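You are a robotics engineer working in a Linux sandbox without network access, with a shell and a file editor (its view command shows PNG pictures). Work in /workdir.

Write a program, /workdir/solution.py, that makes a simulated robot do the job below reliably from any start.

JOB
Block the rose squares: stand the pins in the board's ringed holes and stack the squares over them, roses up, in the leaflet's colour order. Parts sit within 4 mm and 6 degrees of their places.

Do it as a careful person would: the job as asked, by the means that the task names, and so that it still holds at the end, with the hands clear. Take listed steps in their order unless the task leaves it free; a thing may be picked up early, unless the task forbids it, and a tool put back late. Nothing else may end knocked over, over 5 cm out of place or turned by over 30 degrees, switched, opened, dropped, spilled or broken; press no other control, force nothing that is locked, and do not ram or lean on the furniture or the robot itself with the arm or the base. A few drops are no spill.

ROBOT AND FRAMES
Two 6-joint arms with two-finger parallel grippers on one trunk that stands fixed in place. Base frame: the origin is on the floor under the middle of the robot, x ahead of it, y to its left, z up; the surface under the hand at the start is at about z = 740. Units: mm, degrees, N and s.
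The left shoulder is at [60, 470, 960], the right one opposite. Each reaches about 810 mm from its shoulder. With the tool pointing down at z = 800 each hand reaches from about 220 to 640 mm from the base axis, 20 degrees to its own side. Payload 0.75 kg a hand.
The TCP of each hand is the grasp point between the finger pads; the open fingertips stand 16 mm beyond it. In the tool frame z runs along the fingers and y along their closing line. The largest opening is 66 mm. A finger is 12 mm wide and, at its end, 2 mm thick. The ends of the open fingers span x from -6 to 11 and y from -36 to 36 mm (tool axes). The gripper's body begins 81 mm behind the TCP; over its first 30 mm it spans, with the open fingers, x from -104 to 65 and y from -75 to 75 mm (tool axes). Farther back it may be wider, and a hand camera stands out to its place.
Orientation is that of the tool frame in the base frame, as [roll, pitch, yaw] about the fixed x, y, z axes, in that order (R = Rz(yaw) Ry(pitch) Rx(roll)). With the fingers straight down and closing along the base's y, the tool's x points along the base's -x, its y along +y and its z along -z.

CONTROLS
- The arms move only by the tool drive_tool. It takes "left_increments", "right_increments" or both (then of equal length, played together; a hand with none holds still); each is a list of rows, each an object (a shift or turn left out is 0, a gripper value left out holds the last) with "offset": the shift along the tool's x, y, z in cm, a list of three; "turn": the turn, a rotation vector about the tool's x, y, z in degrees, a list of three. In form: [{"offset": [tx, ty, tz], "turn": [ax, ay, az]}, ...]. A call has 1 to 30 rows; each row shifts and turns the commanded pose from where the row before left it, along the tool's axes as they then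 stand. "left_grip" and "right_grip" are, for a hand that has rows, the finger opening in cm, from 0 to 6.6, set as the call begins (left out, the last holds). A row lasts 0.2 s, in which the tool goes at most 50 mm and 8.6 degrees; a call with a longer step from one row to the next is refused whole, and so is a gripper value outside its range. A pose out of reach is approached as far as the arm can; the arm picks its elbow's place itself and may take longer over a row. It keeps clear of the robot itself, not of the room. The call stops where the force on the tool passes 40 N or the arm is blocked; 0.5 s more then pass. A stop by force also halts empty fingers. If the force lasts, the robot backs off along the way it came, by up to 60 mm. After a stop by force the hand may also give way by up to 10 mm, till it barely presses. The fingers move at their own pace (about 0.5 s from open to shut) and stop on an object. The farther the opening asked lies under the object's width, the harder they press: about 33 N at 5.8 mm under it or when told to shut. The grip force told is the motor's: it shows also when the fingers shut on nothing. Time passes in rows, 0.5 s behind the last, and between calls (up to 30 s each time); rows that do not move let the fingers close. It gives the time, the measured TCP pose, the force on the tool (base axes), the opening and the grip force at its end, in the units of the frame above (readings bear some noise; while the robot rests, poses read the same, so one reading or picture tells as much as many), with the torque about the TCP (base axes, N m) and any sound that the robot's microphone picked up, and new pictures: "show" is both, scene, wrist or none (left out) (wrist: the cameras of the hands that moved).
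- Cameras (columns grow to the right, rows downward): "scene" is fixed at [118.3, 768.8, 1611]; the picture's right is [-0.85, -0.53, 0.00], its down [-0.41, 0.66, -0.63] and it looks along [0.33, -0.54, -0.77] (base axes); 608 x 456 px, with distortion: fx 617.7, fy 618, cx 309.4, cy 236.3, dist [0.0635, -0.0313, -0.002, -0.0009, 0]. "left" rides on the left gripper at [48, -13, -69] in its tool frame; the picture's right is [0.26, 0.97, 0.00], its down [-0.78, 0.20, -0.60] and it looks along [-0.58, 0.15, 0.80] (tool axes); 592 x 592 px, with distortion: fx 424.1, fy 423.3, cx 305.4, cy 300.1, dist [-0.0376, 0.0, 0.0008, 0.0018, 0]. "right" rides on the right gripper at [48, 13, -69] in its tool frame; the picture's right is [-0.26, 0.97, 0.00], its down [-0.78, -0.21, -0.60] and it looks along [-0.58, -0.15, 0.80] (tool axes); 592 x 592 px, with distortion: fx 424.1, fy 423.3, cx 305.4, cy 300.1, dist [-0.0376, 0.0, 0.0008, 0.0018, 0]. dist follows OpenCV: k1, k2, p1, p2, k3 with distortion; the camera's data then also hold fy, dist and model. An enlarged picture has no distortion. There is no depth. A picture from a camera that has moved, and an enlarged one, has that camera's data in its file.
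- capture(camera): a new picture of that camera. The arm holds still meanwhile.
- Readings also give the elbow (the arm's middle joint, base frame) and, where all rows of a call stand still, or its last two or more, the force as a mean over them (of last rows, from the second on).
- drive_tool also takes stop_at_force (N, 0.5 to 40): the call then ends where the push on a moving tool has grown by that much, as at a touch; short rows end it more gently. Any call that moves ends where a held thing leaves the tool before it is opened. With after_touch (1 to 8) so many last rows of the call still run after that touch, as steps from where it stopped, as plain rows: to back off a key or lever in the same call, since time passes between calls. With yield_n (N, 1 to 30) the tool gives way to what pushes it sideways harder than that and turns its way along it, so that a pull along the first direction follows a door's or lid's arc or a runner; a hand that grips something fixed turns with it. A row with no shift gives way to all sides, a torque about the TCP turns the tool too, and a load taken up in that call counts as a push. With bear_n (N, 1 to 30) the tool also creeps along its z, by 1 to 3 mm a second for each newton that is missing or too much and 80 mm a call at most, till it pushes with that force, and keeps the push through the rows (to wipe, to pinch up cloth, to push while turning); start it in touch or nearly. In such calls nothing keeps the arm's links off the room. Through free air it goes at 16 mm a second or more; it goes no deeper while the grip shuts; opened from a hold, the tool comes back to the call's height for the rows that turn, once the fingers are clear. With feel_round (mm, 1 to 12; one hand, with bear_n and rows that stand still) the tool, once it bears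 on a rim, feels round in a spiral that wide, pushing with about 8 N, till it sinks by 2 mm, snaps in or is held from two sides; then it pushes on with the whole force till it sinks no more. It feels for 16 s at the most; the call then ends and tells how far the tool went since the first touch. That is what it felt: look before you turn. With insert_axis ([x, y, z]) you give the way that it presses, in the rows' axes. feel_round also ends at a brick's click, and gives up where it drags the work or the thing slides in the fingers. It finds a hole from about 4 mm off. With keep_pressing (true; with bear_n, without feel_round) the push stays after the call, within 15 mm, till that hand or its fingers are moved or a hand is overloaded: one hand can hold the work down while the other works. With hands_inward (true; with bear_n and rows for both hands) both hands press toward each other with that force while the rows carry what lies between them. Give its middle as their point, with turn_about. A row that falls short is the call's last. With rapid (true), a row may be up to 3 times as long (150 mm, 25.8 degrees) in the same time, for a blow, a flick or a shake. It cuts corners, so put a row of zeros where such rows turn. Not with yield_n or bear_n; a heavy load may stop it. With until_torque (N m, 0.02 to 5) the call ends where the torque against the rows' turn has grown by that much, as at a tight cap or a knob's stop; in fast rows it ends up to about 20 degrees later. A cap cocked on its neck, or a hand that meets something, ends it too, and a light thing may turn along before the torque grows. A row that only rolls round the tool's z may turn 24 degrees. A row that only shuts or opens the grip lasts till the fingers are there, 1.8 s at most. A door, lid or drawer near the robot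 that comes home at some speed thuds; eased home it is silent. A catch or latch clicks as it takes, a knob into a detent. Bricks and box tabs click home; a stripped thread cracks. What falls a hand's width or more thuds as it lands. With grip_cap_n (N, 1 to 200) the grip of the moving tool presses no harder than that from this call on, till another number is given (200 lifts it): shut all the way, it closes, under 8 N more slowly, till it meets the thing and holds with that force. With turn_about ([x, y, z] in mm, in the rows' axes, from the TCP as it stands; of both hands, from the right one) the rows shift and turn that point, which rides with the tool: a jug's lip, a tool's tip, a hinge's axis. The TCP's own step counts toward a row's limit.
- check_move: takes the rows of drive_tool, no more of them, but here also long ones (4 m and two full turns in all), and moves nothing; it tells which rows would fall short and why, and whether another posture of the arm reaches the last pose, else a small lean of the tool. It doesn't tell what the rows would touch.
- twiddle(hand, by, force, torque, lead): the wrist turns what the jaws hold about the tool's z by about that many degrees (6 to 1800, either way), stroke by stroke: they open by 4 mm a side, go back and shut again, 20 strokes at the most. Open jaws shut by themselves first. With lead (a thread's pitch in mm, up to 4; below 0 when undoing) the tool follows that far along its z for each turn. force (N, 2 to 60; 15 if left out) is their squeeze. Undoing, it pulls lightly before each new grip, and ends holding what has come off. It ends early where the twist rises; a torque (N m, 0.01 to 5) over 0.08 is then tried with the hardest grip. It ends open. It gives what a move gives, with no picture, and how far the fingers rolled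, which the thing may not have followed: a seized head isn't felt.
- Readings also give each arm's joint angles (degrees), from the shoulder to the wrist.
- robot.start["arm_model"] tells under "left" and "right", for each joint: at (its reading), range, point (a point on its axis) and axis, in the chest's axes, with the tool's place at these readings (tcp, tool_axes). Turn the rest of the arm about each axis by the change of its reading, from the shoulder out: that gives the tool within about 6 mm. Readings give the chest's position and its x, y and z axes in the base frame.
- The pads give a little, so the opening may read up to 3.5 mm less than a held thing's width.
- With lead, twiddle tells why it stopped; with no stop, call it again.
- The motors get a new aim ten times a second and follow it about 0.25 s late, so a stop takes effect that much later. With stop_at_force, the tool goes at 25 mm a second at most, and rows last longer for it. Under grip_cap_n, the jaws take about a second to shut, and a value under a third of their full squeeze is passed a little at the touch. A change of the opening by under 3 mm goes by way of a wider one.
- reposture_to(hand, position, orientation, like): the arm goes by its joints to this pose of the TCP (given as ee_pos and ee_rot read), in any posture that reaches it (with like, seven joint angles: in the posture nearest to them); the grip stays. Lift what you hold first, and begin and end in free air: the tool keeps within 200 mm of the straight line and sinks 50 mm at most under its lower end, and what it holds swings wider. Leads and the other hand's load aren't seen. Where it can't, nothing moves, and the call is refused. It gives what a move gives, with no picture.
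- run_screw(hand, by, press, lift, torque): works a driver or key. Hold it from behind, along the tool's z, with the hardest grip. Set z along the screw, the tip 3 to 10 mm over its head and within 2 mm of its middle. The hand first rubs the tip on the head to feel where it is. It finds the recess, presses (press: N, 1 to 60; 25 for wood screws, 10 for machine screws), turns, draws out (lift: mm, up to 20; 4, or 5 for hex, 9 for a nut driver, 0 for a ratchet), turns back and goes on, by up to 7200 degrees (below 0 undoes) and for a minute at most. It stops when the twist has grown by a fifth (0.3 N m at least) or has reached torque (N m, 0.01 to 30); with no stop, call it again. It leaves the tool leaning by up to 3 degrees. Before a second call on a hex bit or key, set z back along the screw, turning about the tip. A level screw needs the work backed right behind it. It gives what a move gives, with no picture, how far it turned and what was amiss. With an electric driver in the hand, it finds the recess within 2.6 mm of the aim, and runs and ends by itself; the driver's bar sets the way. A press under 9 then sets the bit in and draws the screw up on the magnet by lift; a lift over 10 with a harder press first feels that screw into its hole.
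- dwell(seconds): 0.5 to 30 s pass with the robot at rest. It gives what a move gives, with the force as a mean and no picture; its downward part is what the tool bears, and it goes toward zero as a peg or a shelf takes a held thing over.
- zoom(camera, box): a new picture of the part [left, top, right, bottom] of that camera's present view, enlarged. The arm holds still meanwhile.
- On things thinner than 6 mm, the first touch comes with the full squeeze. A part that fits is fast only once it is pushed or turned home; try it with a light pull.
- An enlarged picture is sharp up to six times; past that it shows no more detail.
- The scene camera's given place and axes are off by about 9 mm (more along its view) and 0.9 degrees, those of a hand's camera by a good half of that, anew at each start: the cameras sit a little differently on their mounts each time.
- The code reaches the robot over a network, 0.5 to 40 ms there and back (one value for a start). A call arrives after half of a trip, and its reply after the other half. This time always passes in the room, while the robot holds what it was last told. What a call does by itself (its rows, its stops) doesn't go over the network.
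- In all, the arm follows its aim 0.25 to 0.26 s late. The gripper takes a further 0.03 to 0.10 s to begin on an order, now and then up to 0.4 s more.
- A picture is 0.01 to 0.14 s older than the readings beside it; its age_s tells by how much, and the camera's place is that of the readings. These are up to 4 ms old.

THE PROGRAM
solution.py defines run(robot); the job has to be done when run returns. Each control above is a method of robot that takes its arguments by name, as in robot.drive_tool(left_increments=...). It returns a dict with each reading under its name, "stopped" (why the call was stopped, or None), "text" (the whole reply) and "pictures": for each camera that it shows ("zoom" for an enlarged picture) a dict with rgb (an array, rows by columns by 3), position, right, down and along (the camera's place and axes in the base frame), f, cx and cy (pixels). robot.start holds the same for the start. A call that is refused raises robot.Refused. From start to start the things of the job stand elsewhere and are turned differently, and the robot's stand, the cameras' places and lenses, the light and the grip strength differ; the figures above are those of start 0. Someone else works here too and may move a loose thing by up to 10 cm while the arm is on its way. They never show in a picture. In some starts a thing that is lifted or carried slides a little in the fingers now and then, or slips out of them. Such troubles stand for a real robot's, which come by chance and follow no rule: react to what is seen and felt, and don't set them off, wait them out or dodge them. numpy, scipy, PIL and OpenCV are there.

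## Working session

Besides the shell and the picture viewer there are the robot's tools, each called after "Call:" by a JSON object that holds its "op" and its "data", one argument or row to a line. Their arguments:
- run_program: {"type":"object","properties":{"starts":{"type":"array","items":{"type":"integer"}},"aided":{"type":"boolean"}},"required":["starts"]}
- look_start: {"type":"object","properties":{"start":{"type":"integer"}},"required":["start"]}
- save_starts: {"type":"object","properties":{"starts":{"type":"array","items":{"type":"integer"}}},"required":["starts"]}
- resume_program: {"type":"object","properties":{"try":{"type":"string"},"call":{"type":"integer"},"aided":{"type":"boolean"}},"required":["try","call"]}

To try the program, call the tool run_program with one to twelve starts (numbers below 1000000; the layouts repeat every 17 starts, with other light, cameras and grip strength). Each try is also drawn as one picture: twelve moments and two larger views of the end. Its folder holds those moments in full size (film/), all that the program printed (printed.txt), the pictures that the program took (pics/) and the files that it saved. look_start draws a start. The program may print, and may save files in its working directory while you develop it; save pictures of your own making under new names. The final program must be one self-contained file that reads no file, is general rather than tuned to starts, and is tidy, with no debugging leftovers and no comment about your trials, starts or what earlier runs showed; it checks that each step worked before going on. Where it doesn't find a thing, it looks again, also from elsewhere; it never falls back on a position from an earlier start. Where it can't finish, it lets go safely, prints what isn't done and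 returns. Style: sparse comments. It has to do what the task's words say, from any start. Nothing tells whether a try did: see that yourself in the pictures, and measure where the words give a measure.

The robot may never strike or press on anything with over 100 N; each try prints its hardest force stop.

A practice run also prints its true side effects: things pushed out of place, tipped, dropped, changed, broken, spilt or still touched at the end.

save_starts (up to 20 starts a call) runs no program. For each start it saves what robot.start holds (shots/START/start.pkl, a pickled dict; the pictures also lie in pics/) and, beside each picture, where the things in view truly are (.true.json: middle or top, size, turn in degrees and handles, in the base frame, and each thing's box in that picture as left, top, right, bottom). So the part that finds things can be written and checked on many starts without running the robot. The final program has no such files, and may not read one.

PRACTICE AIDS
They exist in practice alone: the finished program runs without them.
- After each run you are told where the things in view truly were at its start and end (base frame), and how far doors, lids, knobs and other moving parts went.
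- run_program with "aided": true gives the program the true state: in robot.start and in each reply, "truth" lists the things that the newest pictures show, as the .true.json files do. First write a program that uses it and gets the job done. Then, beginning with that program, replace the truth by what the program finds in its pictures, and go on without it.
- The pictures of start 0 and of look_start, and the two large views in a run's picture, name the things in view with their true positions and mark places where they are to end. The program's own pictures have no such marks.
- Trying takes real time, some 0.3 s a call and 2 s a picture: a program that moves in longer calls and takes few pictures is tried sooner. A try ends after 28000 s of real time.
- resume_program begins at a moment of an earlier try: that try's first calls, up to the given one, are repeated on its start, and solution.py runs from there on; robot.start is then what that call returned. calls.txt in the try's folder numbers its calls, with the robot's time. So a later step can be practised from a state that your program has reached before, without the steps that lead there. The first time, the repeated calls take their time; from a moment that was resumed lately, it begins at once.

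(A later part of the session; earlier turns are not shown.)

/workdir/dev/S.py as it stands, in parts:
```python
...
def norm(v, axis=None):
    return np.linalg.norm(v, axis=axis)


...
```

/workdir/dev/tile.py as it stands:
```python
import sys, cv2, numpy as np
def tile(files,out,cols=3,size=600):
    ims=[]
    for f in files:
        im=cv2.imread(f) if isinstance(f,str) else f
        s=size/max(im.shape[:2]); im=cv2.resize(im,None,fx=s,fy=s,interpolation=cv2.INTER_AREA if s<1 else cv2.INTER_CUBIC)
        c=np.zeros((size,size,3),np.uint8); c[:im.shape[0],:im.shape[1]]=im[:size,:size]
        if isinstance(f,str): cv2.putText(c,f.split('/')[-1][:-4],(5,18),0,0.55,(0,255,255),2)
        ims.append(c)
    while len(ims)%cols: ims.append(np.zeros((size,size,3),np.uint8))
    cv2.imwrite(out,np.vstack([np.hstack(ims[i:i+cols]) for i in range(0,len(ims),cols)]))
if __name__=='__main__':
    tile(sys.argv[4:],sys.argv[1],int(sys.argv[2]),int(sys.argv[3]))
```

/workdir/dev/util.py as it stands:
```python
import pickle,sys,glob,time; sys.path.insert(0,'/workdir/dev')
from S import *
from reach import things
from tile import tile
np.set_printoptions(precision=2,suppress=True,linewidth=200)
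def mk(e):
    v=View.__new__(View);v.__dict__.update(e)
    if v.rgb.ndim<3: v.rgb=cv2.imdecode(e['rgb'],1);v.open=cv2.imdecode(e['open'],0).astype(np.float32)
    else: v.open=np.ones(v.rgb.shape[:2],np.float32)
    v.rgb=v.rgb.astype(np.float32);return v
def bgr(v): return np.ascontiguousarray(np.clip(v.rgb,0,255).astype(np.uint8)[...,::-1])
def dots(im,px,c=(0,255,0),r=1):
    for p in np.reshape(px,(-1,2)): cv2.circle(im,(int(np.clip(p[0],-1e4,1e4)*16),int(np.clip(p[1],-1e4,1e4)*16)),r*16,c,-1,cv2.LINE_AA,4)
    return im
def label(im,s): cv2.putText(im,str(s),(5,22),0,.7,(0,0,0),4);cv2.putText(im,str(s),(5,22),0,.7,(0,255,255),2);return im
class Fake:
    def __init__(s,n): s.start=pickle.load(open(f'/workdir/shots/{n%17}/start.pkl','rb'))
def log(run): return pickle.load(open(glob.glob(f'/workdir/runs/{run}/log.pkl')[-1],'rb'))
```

Call:
{"op": "run_program", "data": {
  "starts": [77,78,79,80,81,86,87,88,89,90,91,100]
}}

```text
start 77: the program ran to its end; ended at 1033 s after 851 calls; force stops 0; side effects: none; picture: runs/045_start77/film.png
truly, at the start (base frame, mm): blocking board middle [486.0, 145.0, 752.0], turned -90.0 degrees; blocking pin middle [324.0, 160.0, 789.0], turned -96.0 degrees; blocking pin middle [360.0, 157.0, 789.0], turned -96.0 degrees; blocking pin middle [320.0, 121.0, 789.0], turned -96.0 degrees; blocking pin middle [356.0, 117.0, 789.0], turned -96.0 degrees; large rose square middle [321.0, 291.0, 747.0], turned 112.0 degrees; large rose square middle [543.0, -66.0, 747.0], turned -97.0 degrees; large rose square middle [549.0, 356.0, 747.0], turned 98.0 degrees; large rose square middle [341.0, -85.0, 747.0], turned -171.0 degrees; blocking pin middle [316.0, 81.0, 789.0], turned -96.0 degrees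; blocking pin middle [351.0, 77.0, 789.0], turned -96.0 degrees; blocking pin middle [311.0, 41.0, 789.0], turned -96.0 degrees; blocking pin middle [347.0, 37.0, 789.0], turned -96.0 degrees; small rose square middle [333.0, -226.0, 747.0], turned -82.0 degrees; small rose square middle [425.0, 463.0, 747.0], turned 81.0 degrees; small rose square middle [528.0, -230.0, 747.0], turned 167.0 degrees
truly, at the end (base frame, mm): blocking board middle [486.0, 145.0, 752.0], turned -90.0 degrees; blocking pin middle [526.0, 175.0, 789.0], turned -79.0 degrees; blocking pin middle [525.0, 255.0, 789.0], turned -74.0 degrees; blocking pin middle [446.0, 175.0, 790.0], turned -80.0 degrees; blocking pin middle [445.0, 254.0, 789.0], turned -75.0 degrees; large rose square middle [486.0, 215.0, 772.0], turned 90.0 degrees; large rose square middle [485.0, 215.0, 787.0], turned -90.0 degrees; large rose square middle [486.0, 215.0, 802.0], turned 90.0 degrees; large rose square middle [486.0, 215.0, 817.0], turned -89.0 degrees; blocking pin middle [507.0, 55.0, 789.0], turned -84.0 degrees; blocking pin middle [506.0, 115.0, 789.0], turned -82.0 degrees; blocking pin middle [447.0, 54.0, 789.0], turned -89.0 degrees; blocking pin middle [446.0, 115.0, 789.0], turned -84.0 degrees; small rose square middle [476.0, 85.0, 772.0], turned -90.0 degrees; small rose square middle [476.0, 85.0, 787.0], turned 0.0 degrees; small rose square middle [476.0, 86.0, 802.0], turned -180.0 degrees
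Trying again, as the pink square is not where it was.
Done: the pins stand in the ringed holes and the squares are stacked over them.

start 78: the program ran to its end; ended at 1035 s after 856 calls; force stops 0; side effects: none; picture: runs/045_start78/film.png
truly, at the start (base frame, mm): blocking board middle [536.0, 219.0, 752.0], turned -81.0 degrees; blocking pin middle [292.0, 249.0, 789.0], turned -91.0 degrees; blocking pin middle [328.0, 249.0, 789.0], turned -91.0 degrees; blocking pin middle [291.0, 209.0, 789.0], turned -91.0 degrees; blocking pin middle [327.0, 209.0, 789.0], turned -91.0 degrees; large rose square middle [354.0, 367.0, 747.0], turned -64.0 degrees; large rose square middle [574.0, -30.0, 747.0], turned -72.0 degrees; large rose square middle [685.0, 478.0, 747.0], turned -179.0 degrees; large rose square middle [385.0, -16.0, 747.0], turned 27.0 degrees; blocking pin middle [290.0, 169.0, 789.0], turned -91.0 degrees; blocking pin middle [326.0, 169.0, 789.0], turned -91.0 degrees; blocking pin middle [289.0, 129.0, 789.0], turned -91.0 degrees; blocking pin middle [325.0, 129.0, 789.0], turned -91.0 degrees; small rose square middle [372.0, -185.0, 747.0], turned -53.0 degrees; small rose square middle [425.0, 491.0, 747.0], turned -88.0 degrees; small rose square middle [626.0, -180.0, 747.0], turned -23.0 degrees
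truly, at the end (base frame, mm): blocking board middle [536.0, 219.0, 752.0], turned -81.0 degrees; blocking pin middle [570.0, 255.0, 789.0], turned -68.0 degrees; blocking pin middle [559.0, 334.0, 790.0], turned -67.0 degrees; blocking pin middle [491.0, 243.0, 790.0], turned -68.0 degrees; blocking pin middle [479.0, 322.0, 790.0], turned -66.0 degrees; large rose square middle [526.0, 286.0, 772.0], turned -82.0 degrees; large rose square middle [525.0, 288.0, 787.0], turned 9.0 degrees; large rose square middle [524.0, 288.0, 802.0], turned -171.0 degrees; large rose square middle [526.0, 288.0, 817.0], turned 8.0 degrees; blocking pin middle [560.0, 192.0, 789.0], turned -74.0 degrees; blocking pin middle [510.0, 124.0, 789.0], turned -80.0 degrees; blocking pin middle [501.0, 183.0, 789.0], turned -74.0 degrees; small rose square middle [534.0, 159.0, 772.0], turned -82.0 degrees; small rose square middle [534.0, 159.0, 787.0], turned -172.0 degrees; small rose square middle [534.0, 158.0, 802.0], turned 8.0 degrees; mobile spiral middle [369.0, -480.0, 754.0], turned -90.0 degrees
Trying again, as the green square is not where it was.
Done: the pins stand in the ringed holes and the squares are stacked over them.

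start 79: the program ran to its end; ended at 1016 s after 845 calls; force stops 0; side effects: none; picture: runs/045_start79/film.png
truly, at the start (base frame, mm): blocking board middle [511.0, 106.0, 752.0], turned -100.0 degrees; blocking pin middle [308.0, 206.0, 789.0], turned -91.0 degrees; blocking pin middle [344.0, 205.0, 789.0], turned -91.0 degrees; blocking pin middle [308.0, 166.0, 789.0], turned -91.0 degrees; blocking pin middle [344.0, 165.0, 789.0], turned -91.0 degrees; large rose square middle [318.0, 373.0, 747.0], turned 98.0 degrees; large rose square middle [502.0, -117.0, 747.0], turned -99.0 degrees; large rose square middle [570.0, 323.0, 747.0], turned 84.0 degrees; large rose square middle [344.0, -136.0, 747.0], turned -7.0 degrees; blocking pin middle [307.0, 126.0, 789.0], turned -91.0 degrees; blocking pin middle [343.0, 125.0, 789.0], turned -91.0 degrees; blocking pin middle [306.0, 86.0, 789.0], turned -91.0 degrees; blocking pin middle [342.0, 85.0, 789.0], turned -91.0 degrees; small rose square middle [347.0, -288.0, 747.0], turned -171.0 degrees; small rose square middle [446.0, 405.0, 747.0], turned -154.0 degrees; small rose square middle [499.0, -274.0, 747.0], turned 168.0 degrees
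truly, at the end (base frame, mm): blocking board middle [511.0, 106.0, 752.0], turned -100.0 degrees; blocking pin middle [555.0, 128.0, 790.0], turned -86.0 degrees; blocking pin middle [569.0, 207.0, 790.0], turned -77.0 degrees; blocking pin middle [476.0, 143.0, 790.0], turned -86.0 degrees; blocking pin middle [490.0, 221.0, 790.0], turned -75.0 degrees; large rose square middle [522.0, 175.0, 772.0], turned 80.0 degrees; large rose square middle [523.0, 174.0, 787.0], turned -100.0 degrees; large rose square middle [522.0, 174.0, 802.0], turned 80.0 degrees; large rose square middle [524.0, 175.0, 817.0], turned -10.0 degrees; blocking pin middle [516.0, 14.0, 789.0], turned -86.0 degrees; blocking pin middle [526.0, 73.0, 789.0], turned -85.0 degrees; blocking pin middle [456.0, 24.0, 789.0], turned -87.0 degrees; blocking pin middle [466.0, 83.0, 789.0], turned -84.0 degrees; small rose square middle [491.0, 48.0, 772.0], turned -100.0 degrees; small rose square middle [491.0, 49.0, 787.0], turned 170.0 degrees; small rose square middle [491.0, 48.0, 802.0], turned 170.0 degrees
Done: the pins stand in the ringed holes and the squares are stacked over them.

start 80: the program ran to its end; ended at 994 s after 825 calls; force stops 0; side effects: none; picture: runs/045_start80/film.png
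truly, at the start (base frame, mm): blocking board middle [523.0, 161.0, 752.0], turned -91.0 degrees; blocking pin middle [302.0, 142.0, 789.0], turned -66.0 degrees; blocking pin middle [335.0, 157.0, 789.0], turned -66.0 degrees; blocking pin middle [318.0, 106.0, 789.0], turned -66.0 degrees; blocking pin middle [351.0, 121.0, 789.0], turned -66.0 degrees; large rose square middle [337.0, 348.0, 747.0], turned -87.0 degrees; large rose square middle [525.0, -58.0, 747.0], turned -104.0 degrees; large rose square middle [542.0, 410.0, 747.0], turned -102.0 degrees; large rose square middle [340.0, -110.0, 747.0], turned -143.0 degrees; blocking pin middle [335.0, 69.0, 789.0], turned -66.0 degrees; blocking pin middle [368.0, 84.0, 789.0], turned -66.0 degrees; blocking pin middle [351.0, 33.0, 789.0], turned -66.0 degrees; blocking pin middle [384.0, 48.0, 789.0], turned -66.0 degrees; small rose square middle [327.0, -248.0, 747.0], turned 177.0 degrees; small rose square middle [367.0, 500.0, 747.0], turned 101.0 degrees; small rose square middle [602.0, -200.0, 747.0], turned -136.0 degrees
truly, at the end (base frame, mm): blocking board middle [523.0, 161.0, 752.0], turned -91.0 degrees; blocking pin middle [563.0, 191.0, 790.0], turned -41.0 degrees; blocking pin middle [564.0, 271.0, 789.0], turned -37.0 degrees; blocking pin middle [484.0, 191.0, 789.0], turned -45.0 degrees; blocking pin middle [484.0, 271.0, 789.0], turned -39.0 degrees; large rose square middle [523.0, 232.0, 772.0], turned -91.0 degrees; large rose square middle [523.0, 231.0, 787.0], turned -91.0 degrees; large rose square middle [523.0, 231.0, 802.0], turned -91.0 degrees; large rose square middle [524.0, 232.0, 817.0], turned -91.0 degrees; blocking pin middle [543.0, 131.0, 789.0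], turned -48.0 degrees; blocking pin middle [483.0, 131.0, 789.0], turned -51.0 degrees; small rose square middle [511.0, 101.0, 772.0], turned -90.0 degrees; small rose square middle [512.0, 101.0, 787.0], turned 90.0 degrees; small rose square middle [512.0, 102.0, 802.0], turned -90.0 degrees; mobile spiral middle [369.0, -464.0, 754.0], turned -90.0 degrees; mobile spiral middle [369.0, -530.0, 754.0], turned -90.0 degrees
Trying again, as the teal square is not where it was.
Done: the pins stand in the ringed holes and the squares are stacked over them.

start 81: the program ran to its end; ended at 1030 s after 837 calls; force stops 0; side effects: none; picture: runs/045_start81/film.png
truly, at the start (base frame, mm): blocking board middle [538.0, 150.0, 752.0], turned -90.0 degrees; blocking pin middle [341.0, 171.0, 789.0], turned -81.0 degrees; blocking pin middle [377.0, 177.0, 789.0], turned -81.0 degrees; blocking pin middle [347.0, 132.0, 789.0], turned -81.0 degrees; blocking pin middle [383.0, 138.0, 789.0], turned -81.0 degrees; large rose square middle [347.0, 373.0, 747.0], turned 179.0 degrees; large rose square middle [513.0, -67.0, 747.0], turned -8.0 degrees; large rose square middle [573.0, 392.0, 747.0], turned 132.0 degrees; large rose square middle [347.0, -96.0, 747.0], turned 76.0 degrees; blocking pin middle [354.0, 92.0, 789.0], turned -81.0 degrees; blocking pin middle [389.0, 98.0, 789.0], turned -81.0 degrees; blocking pin middle [360.0, 53.0, 789.0], turned -81.0 degrees; blocking pin middle [396.0, 59.0, 789.0], turned -81.0 degrees; small rose square middle [319.0, -231.0, 747.0], turned -132.0 degrees; small rose square middle [403.0, 577.0, 747.0], turned 136.0 degrees; small rose square middle [666.0, -162.0, 747.0], turned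 -12.0 degrees
truly, at the end (base frame, mm): blocking board middle [538.0, 150.0, 752.0], turned -90.0 degrees; blocking pin middle [578.0, 180.0, 789.0], turned -69.0 degrees; blocking pin middle [578.0, 260.0, 789.0], turned -63.0 degrees; blocking pin middle [498.0, 179.0, 789.0], turned -66.0 degrees; blocking pin middle [498.0, 260.0, 789.0], turned -67.0 degrees; large rose square middle [538.0, 220.0, 772.0], turned -180.0 degrees; large rose square middle [538.0, 221.0, 787.0], turned 0.0 degrees; large rose square middle [538.0, 219.0, 802.0], turned 90.0 degrees; large rose square middle [537.0, 220.0, 817.0], turned 90.0 degrees; blocking pin middle [558.0, 60.0, 789.0], turned -67.0 degrees; blocking pin middle [558.0, 120.0, 789.0], turned -75.0 degrees; blocking pin middle [498.0, 59.0, 789.0], turned -68.0 degrees; blocking pin middle [498.0, 120.0, 789.0], turned -69.0 degrees; small rose square middle [526.0, 89.0, 772.0], turned -90.0 degrees; small rose square middle [527.0, 90.0, 787.0], turned 90.0 degrees; small rose square middle [527.0, 90.0, 802.0], turned 0.0 degrees
Trying again, as the green square is not where it was.
Done: the pins stand in the ringed holes and the squares are stacked over them.

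start 86: the program ran to its end; ended at 932 s after 771 calls; force stops 0; side effects: none; picture: runs/045_start86/film.png
truly, at the start (base frame, mm): blocking board middle [571.0, 190.0, 752.0], turned -85.0 degrees; blocking pin middle [367.0, 350.0, 789.0], turned -100.0 degrees; blocking pin middle [402.0, 344.0, 789.0], turned -100.0 degrees; blocking pin middle [359.0, 311.0, 789.0], turned -100.0 degrees; blocking pin middle [395.0, 304.0, 789.0], turned -100.0 degrees; large rose square middle [394.0, 464.0, 747.0], turned 98.0 degrees; large rose square middle [529.0, -19.0, 747.0], turned -171.0 degrees; large rose square middle [629.0, 443.0, 747.0], turned -76.0 degrees; large rose square middle [392.0, -2.0, 747.0], turned 71.0 degrees; blocking pin middle [352.0, 271.0, 789.0], turned -100.0 degrees; blocking pin middle [387.0, 265.0, 789.0], turned -100.0 degrees; blocking pin middle [345.0, 232.0, 789.0], turned -100.0 degrees; blocking pin middle [380.0, 226.0, 789.0], turned -100.0 degrees; small rose square middle [438.0, -166.0, 747.0], turned 121.0 degrees; small rose square middle [552.0, 599.0, 747.0], turned 36.0 degrees; small rose square middle [665.0, -163.0, 747.0], turned 90.0 degrees
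truly, at the end (base frame, mm): blocking board middle [571.0, 190.0, 752.0], turned -85.0 degrees; blocking pin middle [608.0, 224.0, 789.0], turned -100.0 degrees; blocking pin middle [522.0, 297.0, 789.0], turned -99.0 degrees; blocking pin middle [602.0, 303.0, 789.0], turned -90.0 degrees; blocking pin middle [593.0, 162.0, 789.0], turned -103.0 degrees; large rose square middle [564.0, 259.0, 772.0], turned 95.0 degrees; large rose square middle [564.0, 260.0, 787.0], turned -175.0 degrees; large rose square middle [565.0, 259.0, 802.0], turned -85.0 degrees; large rose square middle [564.0, 261.0, 817.0], turned 95.0 degrees; blocking pin middle [528.0, 217.0, 789.0], turned -100.0 degrees; blocking pin middle [538.0, 98.0, 789.0], turned -111.0 degrees; blocking pin middle [598.0, 103.0, 789.0], turned -96.0 degrees; blocking pin middle [533.0, 157.0, 789.0], turned -100.0 degrees; small rose square middle [565.0, 129.0, 772.0], turned -176.0 degrees; small rose square middle [564.0, 129.0, 787.0], turned 5.0 degrees; small rose square middle [564.0, 129.0, 802.0], turned -175.0 degrees
Done: the pins stand in the ringed holes and the squares are stacked over them.

start 87: the program ran to its end; ended at 988 s after 812 calls; force stops 0; side effects: none; picture: runs/045_start87/film.png
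truly, at the start (base frame, mm): blocking board middle [528.0, 112.0, 752.0], turned -88.0 degrees; blocking pin middle [362.0, 175.0, 789.0], turned -88.0 degrees; blocking pin middle [398.0, 177.0, 789.0], turned -88.0 degrees; blocking pin middle [364.0, 135.0, 789.0], turned -88.0 degrees; blocking pin middle [400.0, 137.0, 789.0], turned -88.0 degrees; large rose square middle [336.0, 302.0, 747.0], turned -105.0 degrees; large rose square middle [519.0, -113.0, 747.0], turned -70.0 degrees; large rose square middle [504.0, 350.0, 747.0], turned -89.0 degrees; large rose square middle [332.0, -147.0, 747.0], turned 38.0 degrees; blocking pin middle [366.0, 95.0, 789.0], turned -88.0 degrees; blocking pin middle [401.0, 97.0, 789.0], turned -88.0 degrees; blocking pin middle [367.0, 55.0, 789.0], turned -88.0 degrees; blocking pin middle [403.0, 57.0, 789.0], turned -88.0 degrees; small rose square middle [400.0, -299.0, 747.0], turned -82.0 degrees; small rose square middle [374.0, 440.0, 747.0], turned -137.0 degrees; small rose square middle [525.0, -274.0, 747.0], turned -55.0 degrees
truly, at the end (base frame, mm): blocking board middle [528.0, 112.0, 752.0], turned -88.0 degrees; blocking pin middle [566.0, 145.0, 790.0], turned -77.0 degrees; blocking pin middle [563.0, 225.0, 790.0], turned -73.0 degrees; blocking pin middle [487.0, 141.0, 789.0], turned -77.0 degrees; blocking pin middle [482.0, 222.0, 790.0], turned -73.0 degrees; large rose square middle [525.0, 182.0, 772.0], turned -88.0 degrees; large rose square middle [526.0, 182.0, 787.0], turned 2.0 degrees; large rose square middle [524.0, 182.0, 802.0], turned -88.0 degrees; large rose square middle [524.0, 182.0, 817.0], turned 92.0 degrees; blocking pin middle [549.0, 83.0, 789.0], turned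 -81.0 degrees; blocking pin middle [491.0, 21.0, 789.0], turned -87.0 degrees; blocking pin middle [489.0, 81.0, 789.0], turned -82.0 degrees; small rose square middle [519.0, 52.0, 772.0], turned 2.0 degrees; small rose square middle [519.0, 52.0, 787.0], turned -178.0 degrees; small rose square middle [520.0, 52.0, 802.0], turned 2.0 degrees; mobile spiral middle [369.0, -448.0, 754.0], turned -90.0 degrees
Trying again, as the teal square is not where it was.
Done: the pins stand in the ringed holes and the squares are stacked over them.

start 88: the program ran to its end; ended at 1044 s after 866 calls; force stops 0; side effects: none; picture: runs/045_start88/film.png
truly, at the start (base frame, mm): blocking board middle [535.0, 111.0, 752.0], turned -74.0 degrees; blocking pin middle [310.0, 141.0, 789.0], turned -78.0 degrees; blocking pin middle [346.0, 149.0, 789.0], turned -78.0 degrees; blocking pin middle [319.0, 102.0, 789.0], turned -78.0 degrees; blocking pin middle [354.0, 109.0, 789.0], turned -78.0 degrees; large rose square middle [356.0, 358.0, 747.0], turned -75.0 degrees; large rose square middle [610.0, -121.0, 747.0], turned -173.0 degrees; large rose square middle [559.0, 349.0, 747.0], turned 18.0 degrees; large rose square middle [388.0, -119.0, 747.0], turned 97.0 degrees; blocking pin middle [327.0, 63.0, 789.0], turned -78.0 degrees; blocking pin middle [362.0, 70.0, 789.0], turned -78.0 degrees; blocking pin middle [335.0, 24.0, 789.0], turned -78.0 degrees; blocking pin middle [370.0, 31.0, 789.0], turned -78.0 degrees; small rose square middle [360.0, -262.0, 747.0], turned -164.0 degrees; small rose square middle [446.0, 506.0, 747.0], turned 27.0 degrees; small rose square middle [519.0, -282.0, 747.0], turned 72.0 degrees
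truly, at the end (base frame, mm): blocking board middle [535.0, 111.0, 752.0], turned -74.0 degrees; blocking pin middle [565.0, 151.0, 789.0], turned -52.0 degrees; blocking pin middle [488.0, 129.0, 789.0], turned -69.0 degrees; blocking pin middle [543.0, 228.0, 789.0], turned -45.0 degrees; blocking pin middle [466.0, 205.0, 789.0], turned -60.0 degrees; large rose square middle [515.0, 178.0, 772.0], turned -74.0 degrees; large rose square middle [515.0, 177.0, 787.0], turned -164.0 degrees; large rose square middle [514.0, 179.0, 802.0], turned 16.0 degrees; large rose square middle [515.0, 178.0, 817.0], turned 106.0 degrees; blocking pin middle [579.0, 30.0, 789.0], turned -58.0 degrees; blocking pin middle [563.0, 88.0, 789.0], turned -56.0 degrees; blocking pin middle [505.0, 71.0, 789.0], turned -59.0 degrees; small rose square middle [541.0, 50.0, 772.0], turned -74.0 degrees; small rose square middle [541.0, 51.0, 787.0], turned -74.0 degrees; small rose square middle [541.0, 51.0, 802.0], turned 107.0 degrees; mobile spiral middle [369.0, -448.0, 754.0], turned -90.0 degrees
Trying again, as the pink square is not where it was.
Done: the pins stand in the ringed holes and the squares are stacked over them.

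start 89: the program ran to its end; ended at 1128 s after 933 calls; force stops 0; side effects: none; picture: runs/045_start89/film.png
truly, at the start (base frame, mm): blocking board middle [582.0, 178.0, 752.0], turned -84.0 degrees; blocking pin middle [356.0, 182.0, 789.0], turned -83.0 degrees; blocking pin middle [392.0, 187.0, 789.0], turned -83.0 degrees; blocking pin middle [362.0, 142.0, 789.0], turned -83.0 degrees; blocking pin middle [397.0, 147.0, 789.0], turned -83.0 degrees; large rose square middle [494.0, 411.0, 747.0], turned -86.0 degrees; large rose square middle [605.0, -42.0, 747.0], turned -80.0 degrees; large rose square middle [634.0, 394.0, 747.0], turned -107.0 degrees; large rose square middle [405.0, -37.0, 747.0], turned -98.0 degrees; blocking pin middle [367.0, 103.0, 789.0], turned -83.0 degrees; blocking pin middle [402.0, 107.0, 789.0], turned -83.0 degrees; blocking pin middle [372.0, 63.0, 789.0], turned -83.0 degrees; blocking pin middle [407.0, 68.0, 789.0], turned -83.0 degrees; small rose square middle [457.0, -197.0, 747.0], turned -129.0 degrees; small rose square middle [366.0, 452.0, 747.0], turned 177.0 degrees; small rose square middle [678.0, -234.0, 747.0], turned 73.0 degrees
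truly, at the end (base frame, mm): blocking board middle [581.0, 177.0, 752.0], turned -84.0 degrees; blocking pin middle [618.0, 211.0, 789.0], turned -64.0 degrees; blocking pin middle [610.0, 291.0, 789.0], turned -62.0 degrees; blocking pin middle [538.0, 203.0, 789.0], turned -68.0 degrees; blocking pin middle [530.0, 283.0, 789.0], turned -63.0 degrees; large rose square middle [573.0, 247.0, 772.0], turned -84.0 degrees; large rose square middle [574.0, 248.0, 787.0], turned -84.0 degrees; large rose square middle [574.0, 247.0, 802.0], turned -84.0 degrees; large rose square middle [573.0, 247.0, 817.0], turned -84.0 degrees; blocking pin middle [550.0, 84.0, 790.0], turned -78.0 degrees; blocking pin middle [544.0, 143.0, 790.0], turned -71.0 degrees; small rose square middle [577.0, 117.0, 772.0], turned -84.0 degrees; small rose square middle [576.0, 116.0, 787.0], turned -174.0 degrees; small rose square middle [577.0, 117.0, 802.0], turned 96.0 degrees; mobile spiral middle [419.0, -464.0, 754.0], turned -90.0 degrees; mobile spiral middle [419.0, -530.0, 754.0], turned -90.0 degrees
Trying again, as the fingers missed the teal square.
Trying again, as the green square slipped out of the fingers.
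Done: the pins stand in the ringed holes and the squares are stacked over them.

start 90: the program ran to its end; ended at 977 s after 798 calls; force stops 0; side effects: none; picture: runs/045_start90/film.png
truly, at the start (base frame, mm): blocking board middle [587.0, 150.0, 752.0], turned -96.0 degrees; blocking pin middle [385.0, 215.0, 789.0], turned -75.0 degrees; blocking pin middle [419.0, 224.0, 789.0], turned -75.0 degrees; blocking pin middle [395.0, 176.0, 789.0], turned -75.0 degrees; blocking pin middle [430.0, 185.0, 789.0], turned -75.0 degrees; large rose square middle [362.0, 370.0, 747.0], turned -176.0 degrees; large rose square middle [594.0, -82.0, 747.0], turned -94.0 degrees; large rose square middle [615.0, 364.0, 747.0], turned -81.0 degrees; large rose square middle [404.0, 9.0, 747.0], turned 89.0 degrees; blocking pin middle [405.0, 137.0, 789.0], turned -75.0 degrees; blocking pin middle [440.0, 146.0, 789.0], turned -75.0 degrees; blocking pin middle [415.0, 98.0, 789.0], turned -75.0 degrees; blocking pin middle [450.0, 107.0, 789.0], turned -75.0 degrees; small rose square middle [383.0, -113.0, 747.0], turned -4.0 degrees; small rose square middle [494.0, 486.0, 747.0], turned -167.0 degrees; small rose square middle [474.0, -238.0, 747.0], turned -130.0 degrees
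truly, at the end (base frame, mm): blocking board middle [587.0, 150.0, 752.0], turned -96.0 degrees; blocking pin middle [630.0, 175.0, 789.0], turned -69.0 degrees; blocking pin middle [638.0, 255.0, 789.0], turned -61.0 degrees; blocking pin middle [550.0, 184.0, 789.0], turned -72.0 degrees; blocking pin middle [559.0, 264.0, 789.0], turned -65.0 degrees; large rose square middle [594.0, 220.0, 772.0], turned 174.0 degrees; large rose square middle [593.0, 220.0, 787.0], turned -6.0 degrees; large rose square middle [593.0, 220.0, 802.0], turned -97.0 degrees; large rose square middle [594.0, 221.0, 817.0], turned 84.0 degrees; blocking pin middle [596.0, 58.0, 790.0], turned -66.0 degrees; blocking pin middle [543.0, 124.0, 790.0], turned -71.0 degrees; small rose square middle [569.0, 92.0, 772.0], turned -6.0 degrees; small rose square middle [569.0, 90.0, 787.0], turned 174.0 degrees; small rose square middle [569.0, 92.0, 802.0], turned -96.0 degrees; mobile spiral middle [419.0, -464.0, 754.0], turned -90.0 degrees; mobile spiral middle [419.0, -398.0, 754.0], turned -90.0 degrees
Done: the pins stand in the ringed holes and the squares are stacked over them.

start 91: the program ran to its end; ended at 1217 s after 991 calls; force stops 0; side effects: none; picture: runs/045_start91/film.png
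truly, at the start (base frame, mm): blocking board middle [634.0, 97.0, 752.0], turned -88.0 degrees; blocking pin middle [388.0, 89.0, 789.0], turned -87.0 degrees; blocking pin middle [424.0, 90.0, 789.0], turned -87.0 degrees; blocking pin middle [390.0, 49.0, 789.0], turned -87.0 degrees; blocking pin middle [426.0, 50.0, 789.0], turned -87.0 degrees; large rose square middle [456.0, 240.0, 747.0], turned -29.0 degrees; large rose square middle [648.0, -191.0, 747.0], turned -19.0 degrees; large rose square middle [680.0, 309.0, 747.0], turned -18.0 degrees; large rose square middle [436.0, -146.0, 747.0], turned -1.0 degrees; blocking pin middle [392.0, 9.0, 789.0], turned -87.0 degrees; blocking pin middle [428.0, 11.0, 789.0], turned -87.0 degrees; blocking pin middle [394.0, -31.0, 789.0], turned -87.0 degrees; blocking pin middle [430.0, -29.0, 789.0], turned -87.0 degrees; small rose square middle [435.0, -336.0, 747.0], turned -147.0 degrees; small rose square middle [591.0, 450.0, 747.0], turned -174.0 degrees; small rose square middle [609.0, -338.0, 747.0], turned 92.0 degrees
truly, at the end (base frame, mm): blocking board middle [613.0, 110.0, 752.0], turned -87.0 degrees; blocking pin middle [571.0, 138.0, 790.0], turned -72.0 degrees; blocking pin middle [651.0, 142.0, 789.0], turned -72.0 degrees; blocking pin middle [647.0, 222.0, 790.0], turned -66.0 degrees; blocking pin middle [567.0, 218.0, 789.0], turned -71.0 degrees; large rose square middle [607.0, 178.0, 772.0], turned 3.0 degrees; large rose square middle [609.0, 180.0, 787.0], turned 3.0 degrees; large rose square middle [609.0, 180.0, 802.0], turned 3.0 degrees; large rose square middle [608.0, 180.0, 817.0], turned 3.0 degrees; blocking pin middle [633.0, 82.0, 790.0], turned -73.0 degrees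; blocking pin middle [576.0, 20.0, 789.0], turned -72.0 degrees; blocking pin middle [574.0, 78.0, 790.0], turned -77.0 degrees; small rose square middle [604.0, 50.0, 772.0], turned -87.0 degrees; small rose square middle [605.0, 50.0, 787.0], turned 93.0 degrees; small rose square middle [603.0, 50.0, 802.0], turned -177.0 degrees; mobile spiral middle [469.0, -498.0, 754.0], turned -90.0 degrees
Done: the pins stand in the ringed holes and the squares are stacked over them.

start 100: the program ran to its end; ended at 1197 s after 947 calls; force stops 0; side effects: none; picture: runs/045_start100/film.png
truly, at the start (base frame, mm): blocking board middle [644.0, 103.0, 752.0], turned -99.0 degrees; blocking pin middle [413.0, 171.0, 789.0], turned -86.0 degrees; blocking pin middle [449.0, 174.0, 789.0], turned -86.0 degrees; blocking pin middle [416.0, 132.0, 789.0], turned -86.0 degrees; blocking pin middle [452.0, 134.0, 789.0], turned -86.0 degrees; large rose square middle [461.0, 291.0, 747.0], turned -109.0 degrees; large rose square middle [667.0, -132.0, 747.0], turned -116.0 degrees; large rose square middle [654.0, 342.0, 747.0], turned -157.0 degrees; large rose square middle [487.0, -124.0, 747.0], turned 20.0 degrees; blocking pin middle [419.0, 92.0, 789.0], turned -86.0 degrees; blocking pin middle [455.0, 94.0, 789.0], turned -86.0 degrees; blocking pin middle [422.0, 52.0, 789.0], turned -86.0 degrees; blocking pin middle [458.0, 54.0, 789.0], turned -86.0 degrees; small rose square middle [428.0, -266.0, 747.0], turned -59.0 degrees; small rose square middle [494.0, 479.0, 747.0], turned 84.0 degrees; small rose square middle [625.0, -292.0, 747.0], turned 5.0 degrees
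truly, at the end (base frame, mm): blocking board middle [634.0, 111.0, 752.0], turned -97.0 degrees; blocking pin middle [597.0, 146.0, 790.0], turned -82.0 degrees; blocking pin middle [677.0, 136.0, 790.0], turned -82.0 degrees; blocking pin middle [687.0, 215.0, 790.0], turned -57.0 degrees; blocking pin middle [608.0, 225.0, 790.0], turned -68.0 degrees; large rose square middle [642.0, 180.0, 772.0], turned 173.0 degrees; large rose square middle [642.0, 181.0, 787.0], turned -97.0 degrees; large rose square middle [642.0, 180.0, 802.0], turned 173.0 degrees; large rose square middle [642.0, 181.0, 817.0], turned 83.0 degrees; blocking pin middle [642.0, 20.0, 790.0], turned -82.0 degrees; blocking pin middle [649.0, 79.0, 790.0], turned -82.0 degrees; blocking pin middle [590.0, 86.0, 790.0], turned -82.0 degrees; small rose square middle [615.0, 53.0, 772.0], turned -7.0 degrees; small rose square middle [616.0, 54.0, 787.0], turned 83.0 degrees; small rose square middle [615.0, 53.0, 802.0], turned 83.0 degrees; mobile spiral middle [469.0, -448.0, 754.0], turned -90.0 degrees
Trying again, as the pink square is not where it was.
Trying again, as the purple square did not go over its pins.
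Done: the pins stand in the ringed holes and the squares are stacked over them.
```

```bash
cd /workdir; cat dev/meas.py | cut -c1-220 | head -30; cat dev/ends.py dev/ends2.py
```

```text
import numpy as np
D={69:((571,190,-85),[(564,262,95),(565,262,-176),(564,260,-86),(563,262,95)],[(565,131,-176),(565,129,5),(564,130,95)]),
70:((528,113,-88),[(527,183,-88),(524,184,2),(526,181,-88),(523,184,92)],[(519,51,2),(518,53,-177),(520,53,2)]),
71:((535,111,-74),[(514,178,-74),(515,179,-164),(516,180,16),(515,178,106)],[(543,51,-74),(541,50,-74),(541,51,106)]),
72:((582,178,-84),[(573,248,-84),(575,249,-84),(573,249,-84),(573,247,-84)],[(578,118,-84),(577,116,-174),(577,116,96)]),
73:((587,150,-96),[(595,219,174),(594,220,-6),(596,220,-96),(595,221,84)],[(568,92,-6),(570,90,174),(570,92,-96)]),
74:((616,109,-88),[(611,178,3),(613,180,2),(613,179,2),(613,178,92)],[(606,50,-88),(608,51,93),(608,49,-177)]),
75:((498,195,81),[(486,127,-99),(486,128,-9),(485,128,81),(486,128,81)],[(516,254,-99),(517,253,-99),(515,254,81)]),
76:((556,157,-89),[(554,227,-89),(552,226,1),(553,226,-179),(553,227,-88)],[(545,97,92),(545,97,92),(546,96,2)]),
83:((635,110,-97),[(642,180,173),(644,179,-93),(644,180,173),(642,180,-7)],[(616,53,-7),(617,55,83),(615,55,83)]),
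84:((534,73,-84),[(526,143,-84),(526,143,-83),(524,141,-84),(524,144,-174)],[(530,14,-173),(530,15,97),(528,13,7)]),
85:((524,151,179),[(593,149,-2),(593,150,179),(592,149,179),(594,150,-91)],[(464,164,-91),(462,163,89),(465,162,179)]),
82:((581,112,-88),[(578,183,92),(579,185,-88),(577,182,-178),(578,182,92)],[(573,51,-88),(571,50,-88),(571,53,92)])}
A=[]
for s,(b,L,S) in D.items():
    a=np.radians(b[2]);M=np.array([[np.cos(a),-np.sin(a)],[np.sin(a),np.cos(a)]]);o=[]
    for Q,c in((L,(-70,0)),(S,(60,-10))):
        for q in Q:
            e=np.array(q[:2])-b[:2]-M@c;A.append(e);o.append('%.1f/%d'%(np.linalg.norm(e),(q[2]-b[2]+45)%90-45))
    print(s,*o)
A=np.array(A);print(A.mean(0),A.std(0),np.linalg.norm(A,axis=1).max())
import sys,glob,cv2,numpy as np
sys.path.insert(0,'/workdir/dev')
from tile import tile
ims=[]
for d in sorted(glob.glob('/workdir/runs/%s_start*'%sys.argv[1]),key=lambda d:int(d.split('start')[1])):
    f=sorted(glob.glob(d+'/pics/*left*.png')+glob.glob(d+'/pics/*left*.jpg'),key=lambda f:int(f.split('/')[-1].split('_')[0]))[-1]
    im=cv2.imread(f)[:430];cv2.putText(im,d.split('_')[-1],(5,22),0,.7,(0,0,0),4);cv2.putText(im,d.split('_')[-1],(5,22),0,.7,(0,255,255),2);ims.append(im)
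while len(ims)%3: ims.append(ims[0]*0)
cv2.imwrite('/workdir/dev/t.png',np.vstack([np.hstack(ims[i:i+3]) for i in range(0,len(ims),3)]))
from util import *
import json
Q=leaflet_order();ims=[]
for d in sorted(glob.glob('/workdir/runs/%s_start*'%sys.argv[1]),key=lambda d:int(d.split('start')[1])):
    F=sorted(glob.glob(d+'/pics/*left*.png'),key=lambda f:int(f.split('/')[-1].split('_')[0]))[::-1];pick=F[0]
    for f in F[1:30]:
        v=View.__new__(View);v.rgb=cv2.imread(f)[:300,150:450,::-1].astype(np.float32)
        g,b=[(Q[k].likeness(v)>0).mean() for k in (5,1)]
        if .08<g<.3 and b>.003: pick=f;break
    ims.append(label(cv2.imread(pick)[:360,40:560].copy(),d.split('_')[-1]))
while len(ims)%3: ims.append(ims[0]*0)
cv2.imwrite('/workdir/dev/t.png',np.vstack([np.hstack(ims[i:i+3]) for i in range(0,len(ims),3)]))
```

```bash
cd /workdir; cat > dev/meas2.py <<'EOF'
import numpy as np
D={77:((486,145,-90),[(486,215,90),(485,215,-90),(486,215,90),(486,215,-89)],[(476,85,-90),(476,85,0),(476,86,-180)],[(526,175),(525,255),(446,175),(445,254),(507,55),(506,115),(447,54),(446,115)]),
78:((536,219,-81),[(526,286,-82),(525,288,9),(524,288,-171),(526,288,8)],[(534,159,-82),(534,159,-172),(534,158,8)],[(570,255),(559,334),(491,243),(479,322),(560,192),(510,124),(501,183)]),
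79:((511,106,-100),[(522,175,80),(523,174,-100),(522,174,80),(524,175,-10)],[(491,48,-100),(491,49,170),(491,48,170)],[(555,128),(569,207),(476,143),(490,221),(516,14),(526,73),(456,24),(466,83)]),
80:((523,161,-91),[(523,232,-91),(523,231,-91),(523,231,-91),(524,232,-91)],[(511,101,-90),(512,101,90),(512,102,-90)],[(563,191),(564,271),(484,191),(484,271),(543,131),(483,131)]),
81:((538,150,-90),[(538,220,-180),(538,221,0),(538,219,90),(537,220,90)],[(526,89,-90),(527,90,90),(527,90,0)],[(578,180),(578,260),(498,179),(498,260),(558,60),(558,120),(498,59),(498,120)]),
86:((571,190,-85),[(564,259,95),(564,260,-175),(565,259,-85),(564,261,95)],[(565,129,-176),(564,129,5),(564,129,-175)],[(608,224),(522,297),(602,303),(593,162),(528,217),(538,98),(598,103),(533,157)]),
87:((528,112,-88),[(525,182,-88),(526,182,2),(524,182,-88),(524,182,92)],[(519,52,2),(519,52,-178),(520,52,2)],[(566,145),(563,225),(487,141),(482,222),(549,83),(491,21),(489,81)]),
88:((535,111,-74),[(515,178,-74),(515,177,-164),(514,179,16),(515,178,106)],[(541,50,-74),(541,51,-74),(541,51,107)],[(565,151),(488,129),(543,228),(466,205),(579,30),(563,88),(505,71)]),
89:((581,177,-84),[(573,247,-84),(574,248,-84),(574,247,-84),(573,247,-84)],[(577,117,-84),(576,116,-174),(577,117,96)],[(618,211),(610,291),(538,203),(530,283),(550,84),(544,143)]),
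90:((587,150,-96),[(594,220,174),(593,220,-6),(593,220,-97),(594,221,84)],[(569,92,-6),(569,90,174),(569,92,-96)],[(630,175),(638,255),(550,184),(559,264),(596,58),(543,124)]),
91:((613,110,-87),[(607,178,3),(609,180,3),(609,180,3),(608,180,3)],[(604,50,-87),(605,50,93),(603,50,-177)],[(571,138),(651,142),(647,222),(567,218),(633,82),(576,20),(574,78)]),
100:((634,111,-97),[(642,180,173),(642,181,-97),(642,180,173),(642,181,83)],[(615,53,-7),(616,54,83),(615,53,83)],[(597,146),(677,136),(687,215),(608,225),(642,20),(649,79),(590,86)])}
H=np.array([(-70+a,b) for a in(-40,40) for b in(-40,40)]+[(60+a,-10+b) for a in(-30,30) for b in(-30,30)])
def report(D):
  A=[]
  for s,(b,L,S,P) in D.items():
    a=np.radians(b[2]);M=np.array([[np.cos(a),-np.sin(a)],[np.sin(a),np.cos(a)]]);o=[]
    for Q,c in((L,(-70,0)),(S,(60,-10))):
        for q in Q:
            e=np.array(q[:2])-b[:2]-M@c;A.append(e);o.append('%.1f/%d'%(np.linalg.norm(e),(q[2]-b[2]+45)%90-45))
    print(s,*o,'| pins',len(P),'max %.1f'%max(np.linalg.norm(H@M.T+b[:2]-p,axis=1).min() for p in P))
  A=np.array(A);print(A.mean(0),A.std(0),np.linalg.norm(A,axis=1).max())
if __name__=='__main__': report(D)
EOF
python3 dev/meas2.py; python3 dev/ends.py 045; cp dev/t.png dev/t1.png; cd dev; python3 ends2.py 045; cp t.png t2.png
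```

```text
77 0.0/0 1.0/0 0.0/0 0.0/1 0.0/0 0.0/0 1.0/0 | pins 8 max 1.4
78 2.3/-1 0.1/0 1.1/0 1.0/-1 1.7/-1 1.7/-1 1.5/-1 | pins 7 max 1.0
79 1.2/0 0.9/0 1.5/0 0.8/0 0.7/0 0.4/0 0.7/0 | pins 8 max 1.0
80 1.6/0 1.2/0 1.2/0 1.0/0 1.0/1 0.2/1 0.8/1 | pins 6 max 1.2
81 0.0/0 1.0/0 1.0/0 1.0/0 2.2/0 1.0/0 1.0/0 | pins 8 max 1.0
86 1.2/0 0.9/0 0.7/0 1.6/0 1.3/-1 2.3/0 2.3/0 | pins 8 max 1.5
87 0.6/0 0.4/0 1.6/0 1.6/0 1.1/0 1.1/0 0.3/0 | pins 7 max 2.6
88 0.8/0 1.5/0 1.8/0 0.8/0 1.1/0 1.0/0 1.0/1 | pins 7 max 0.7
89 0.8/0 1.4/0 0.5/0 0.8/0 0.8/0 1.4/0 0.8/0 | pins 6 max 0.9
90 0.5/0 1.4/0 1.4/-1 1.4/0 1.9/0 2.3/0 1.9/0 | pins 6 max 1.5
91 3.0/0 0.3/0 0.3/0 1.3/0 2.2/0 1.2/0 3.2/0 | pins 7 max 2.6
100 0.7/0 0.7/0 0.7/0 0.7/0 1.8/0 1.5/0 1.8/0 | pins 7 max 1.2
[-0.7662902   0.06980648] [0.80316572 0.6664492 ] 3.1845632064936917
```

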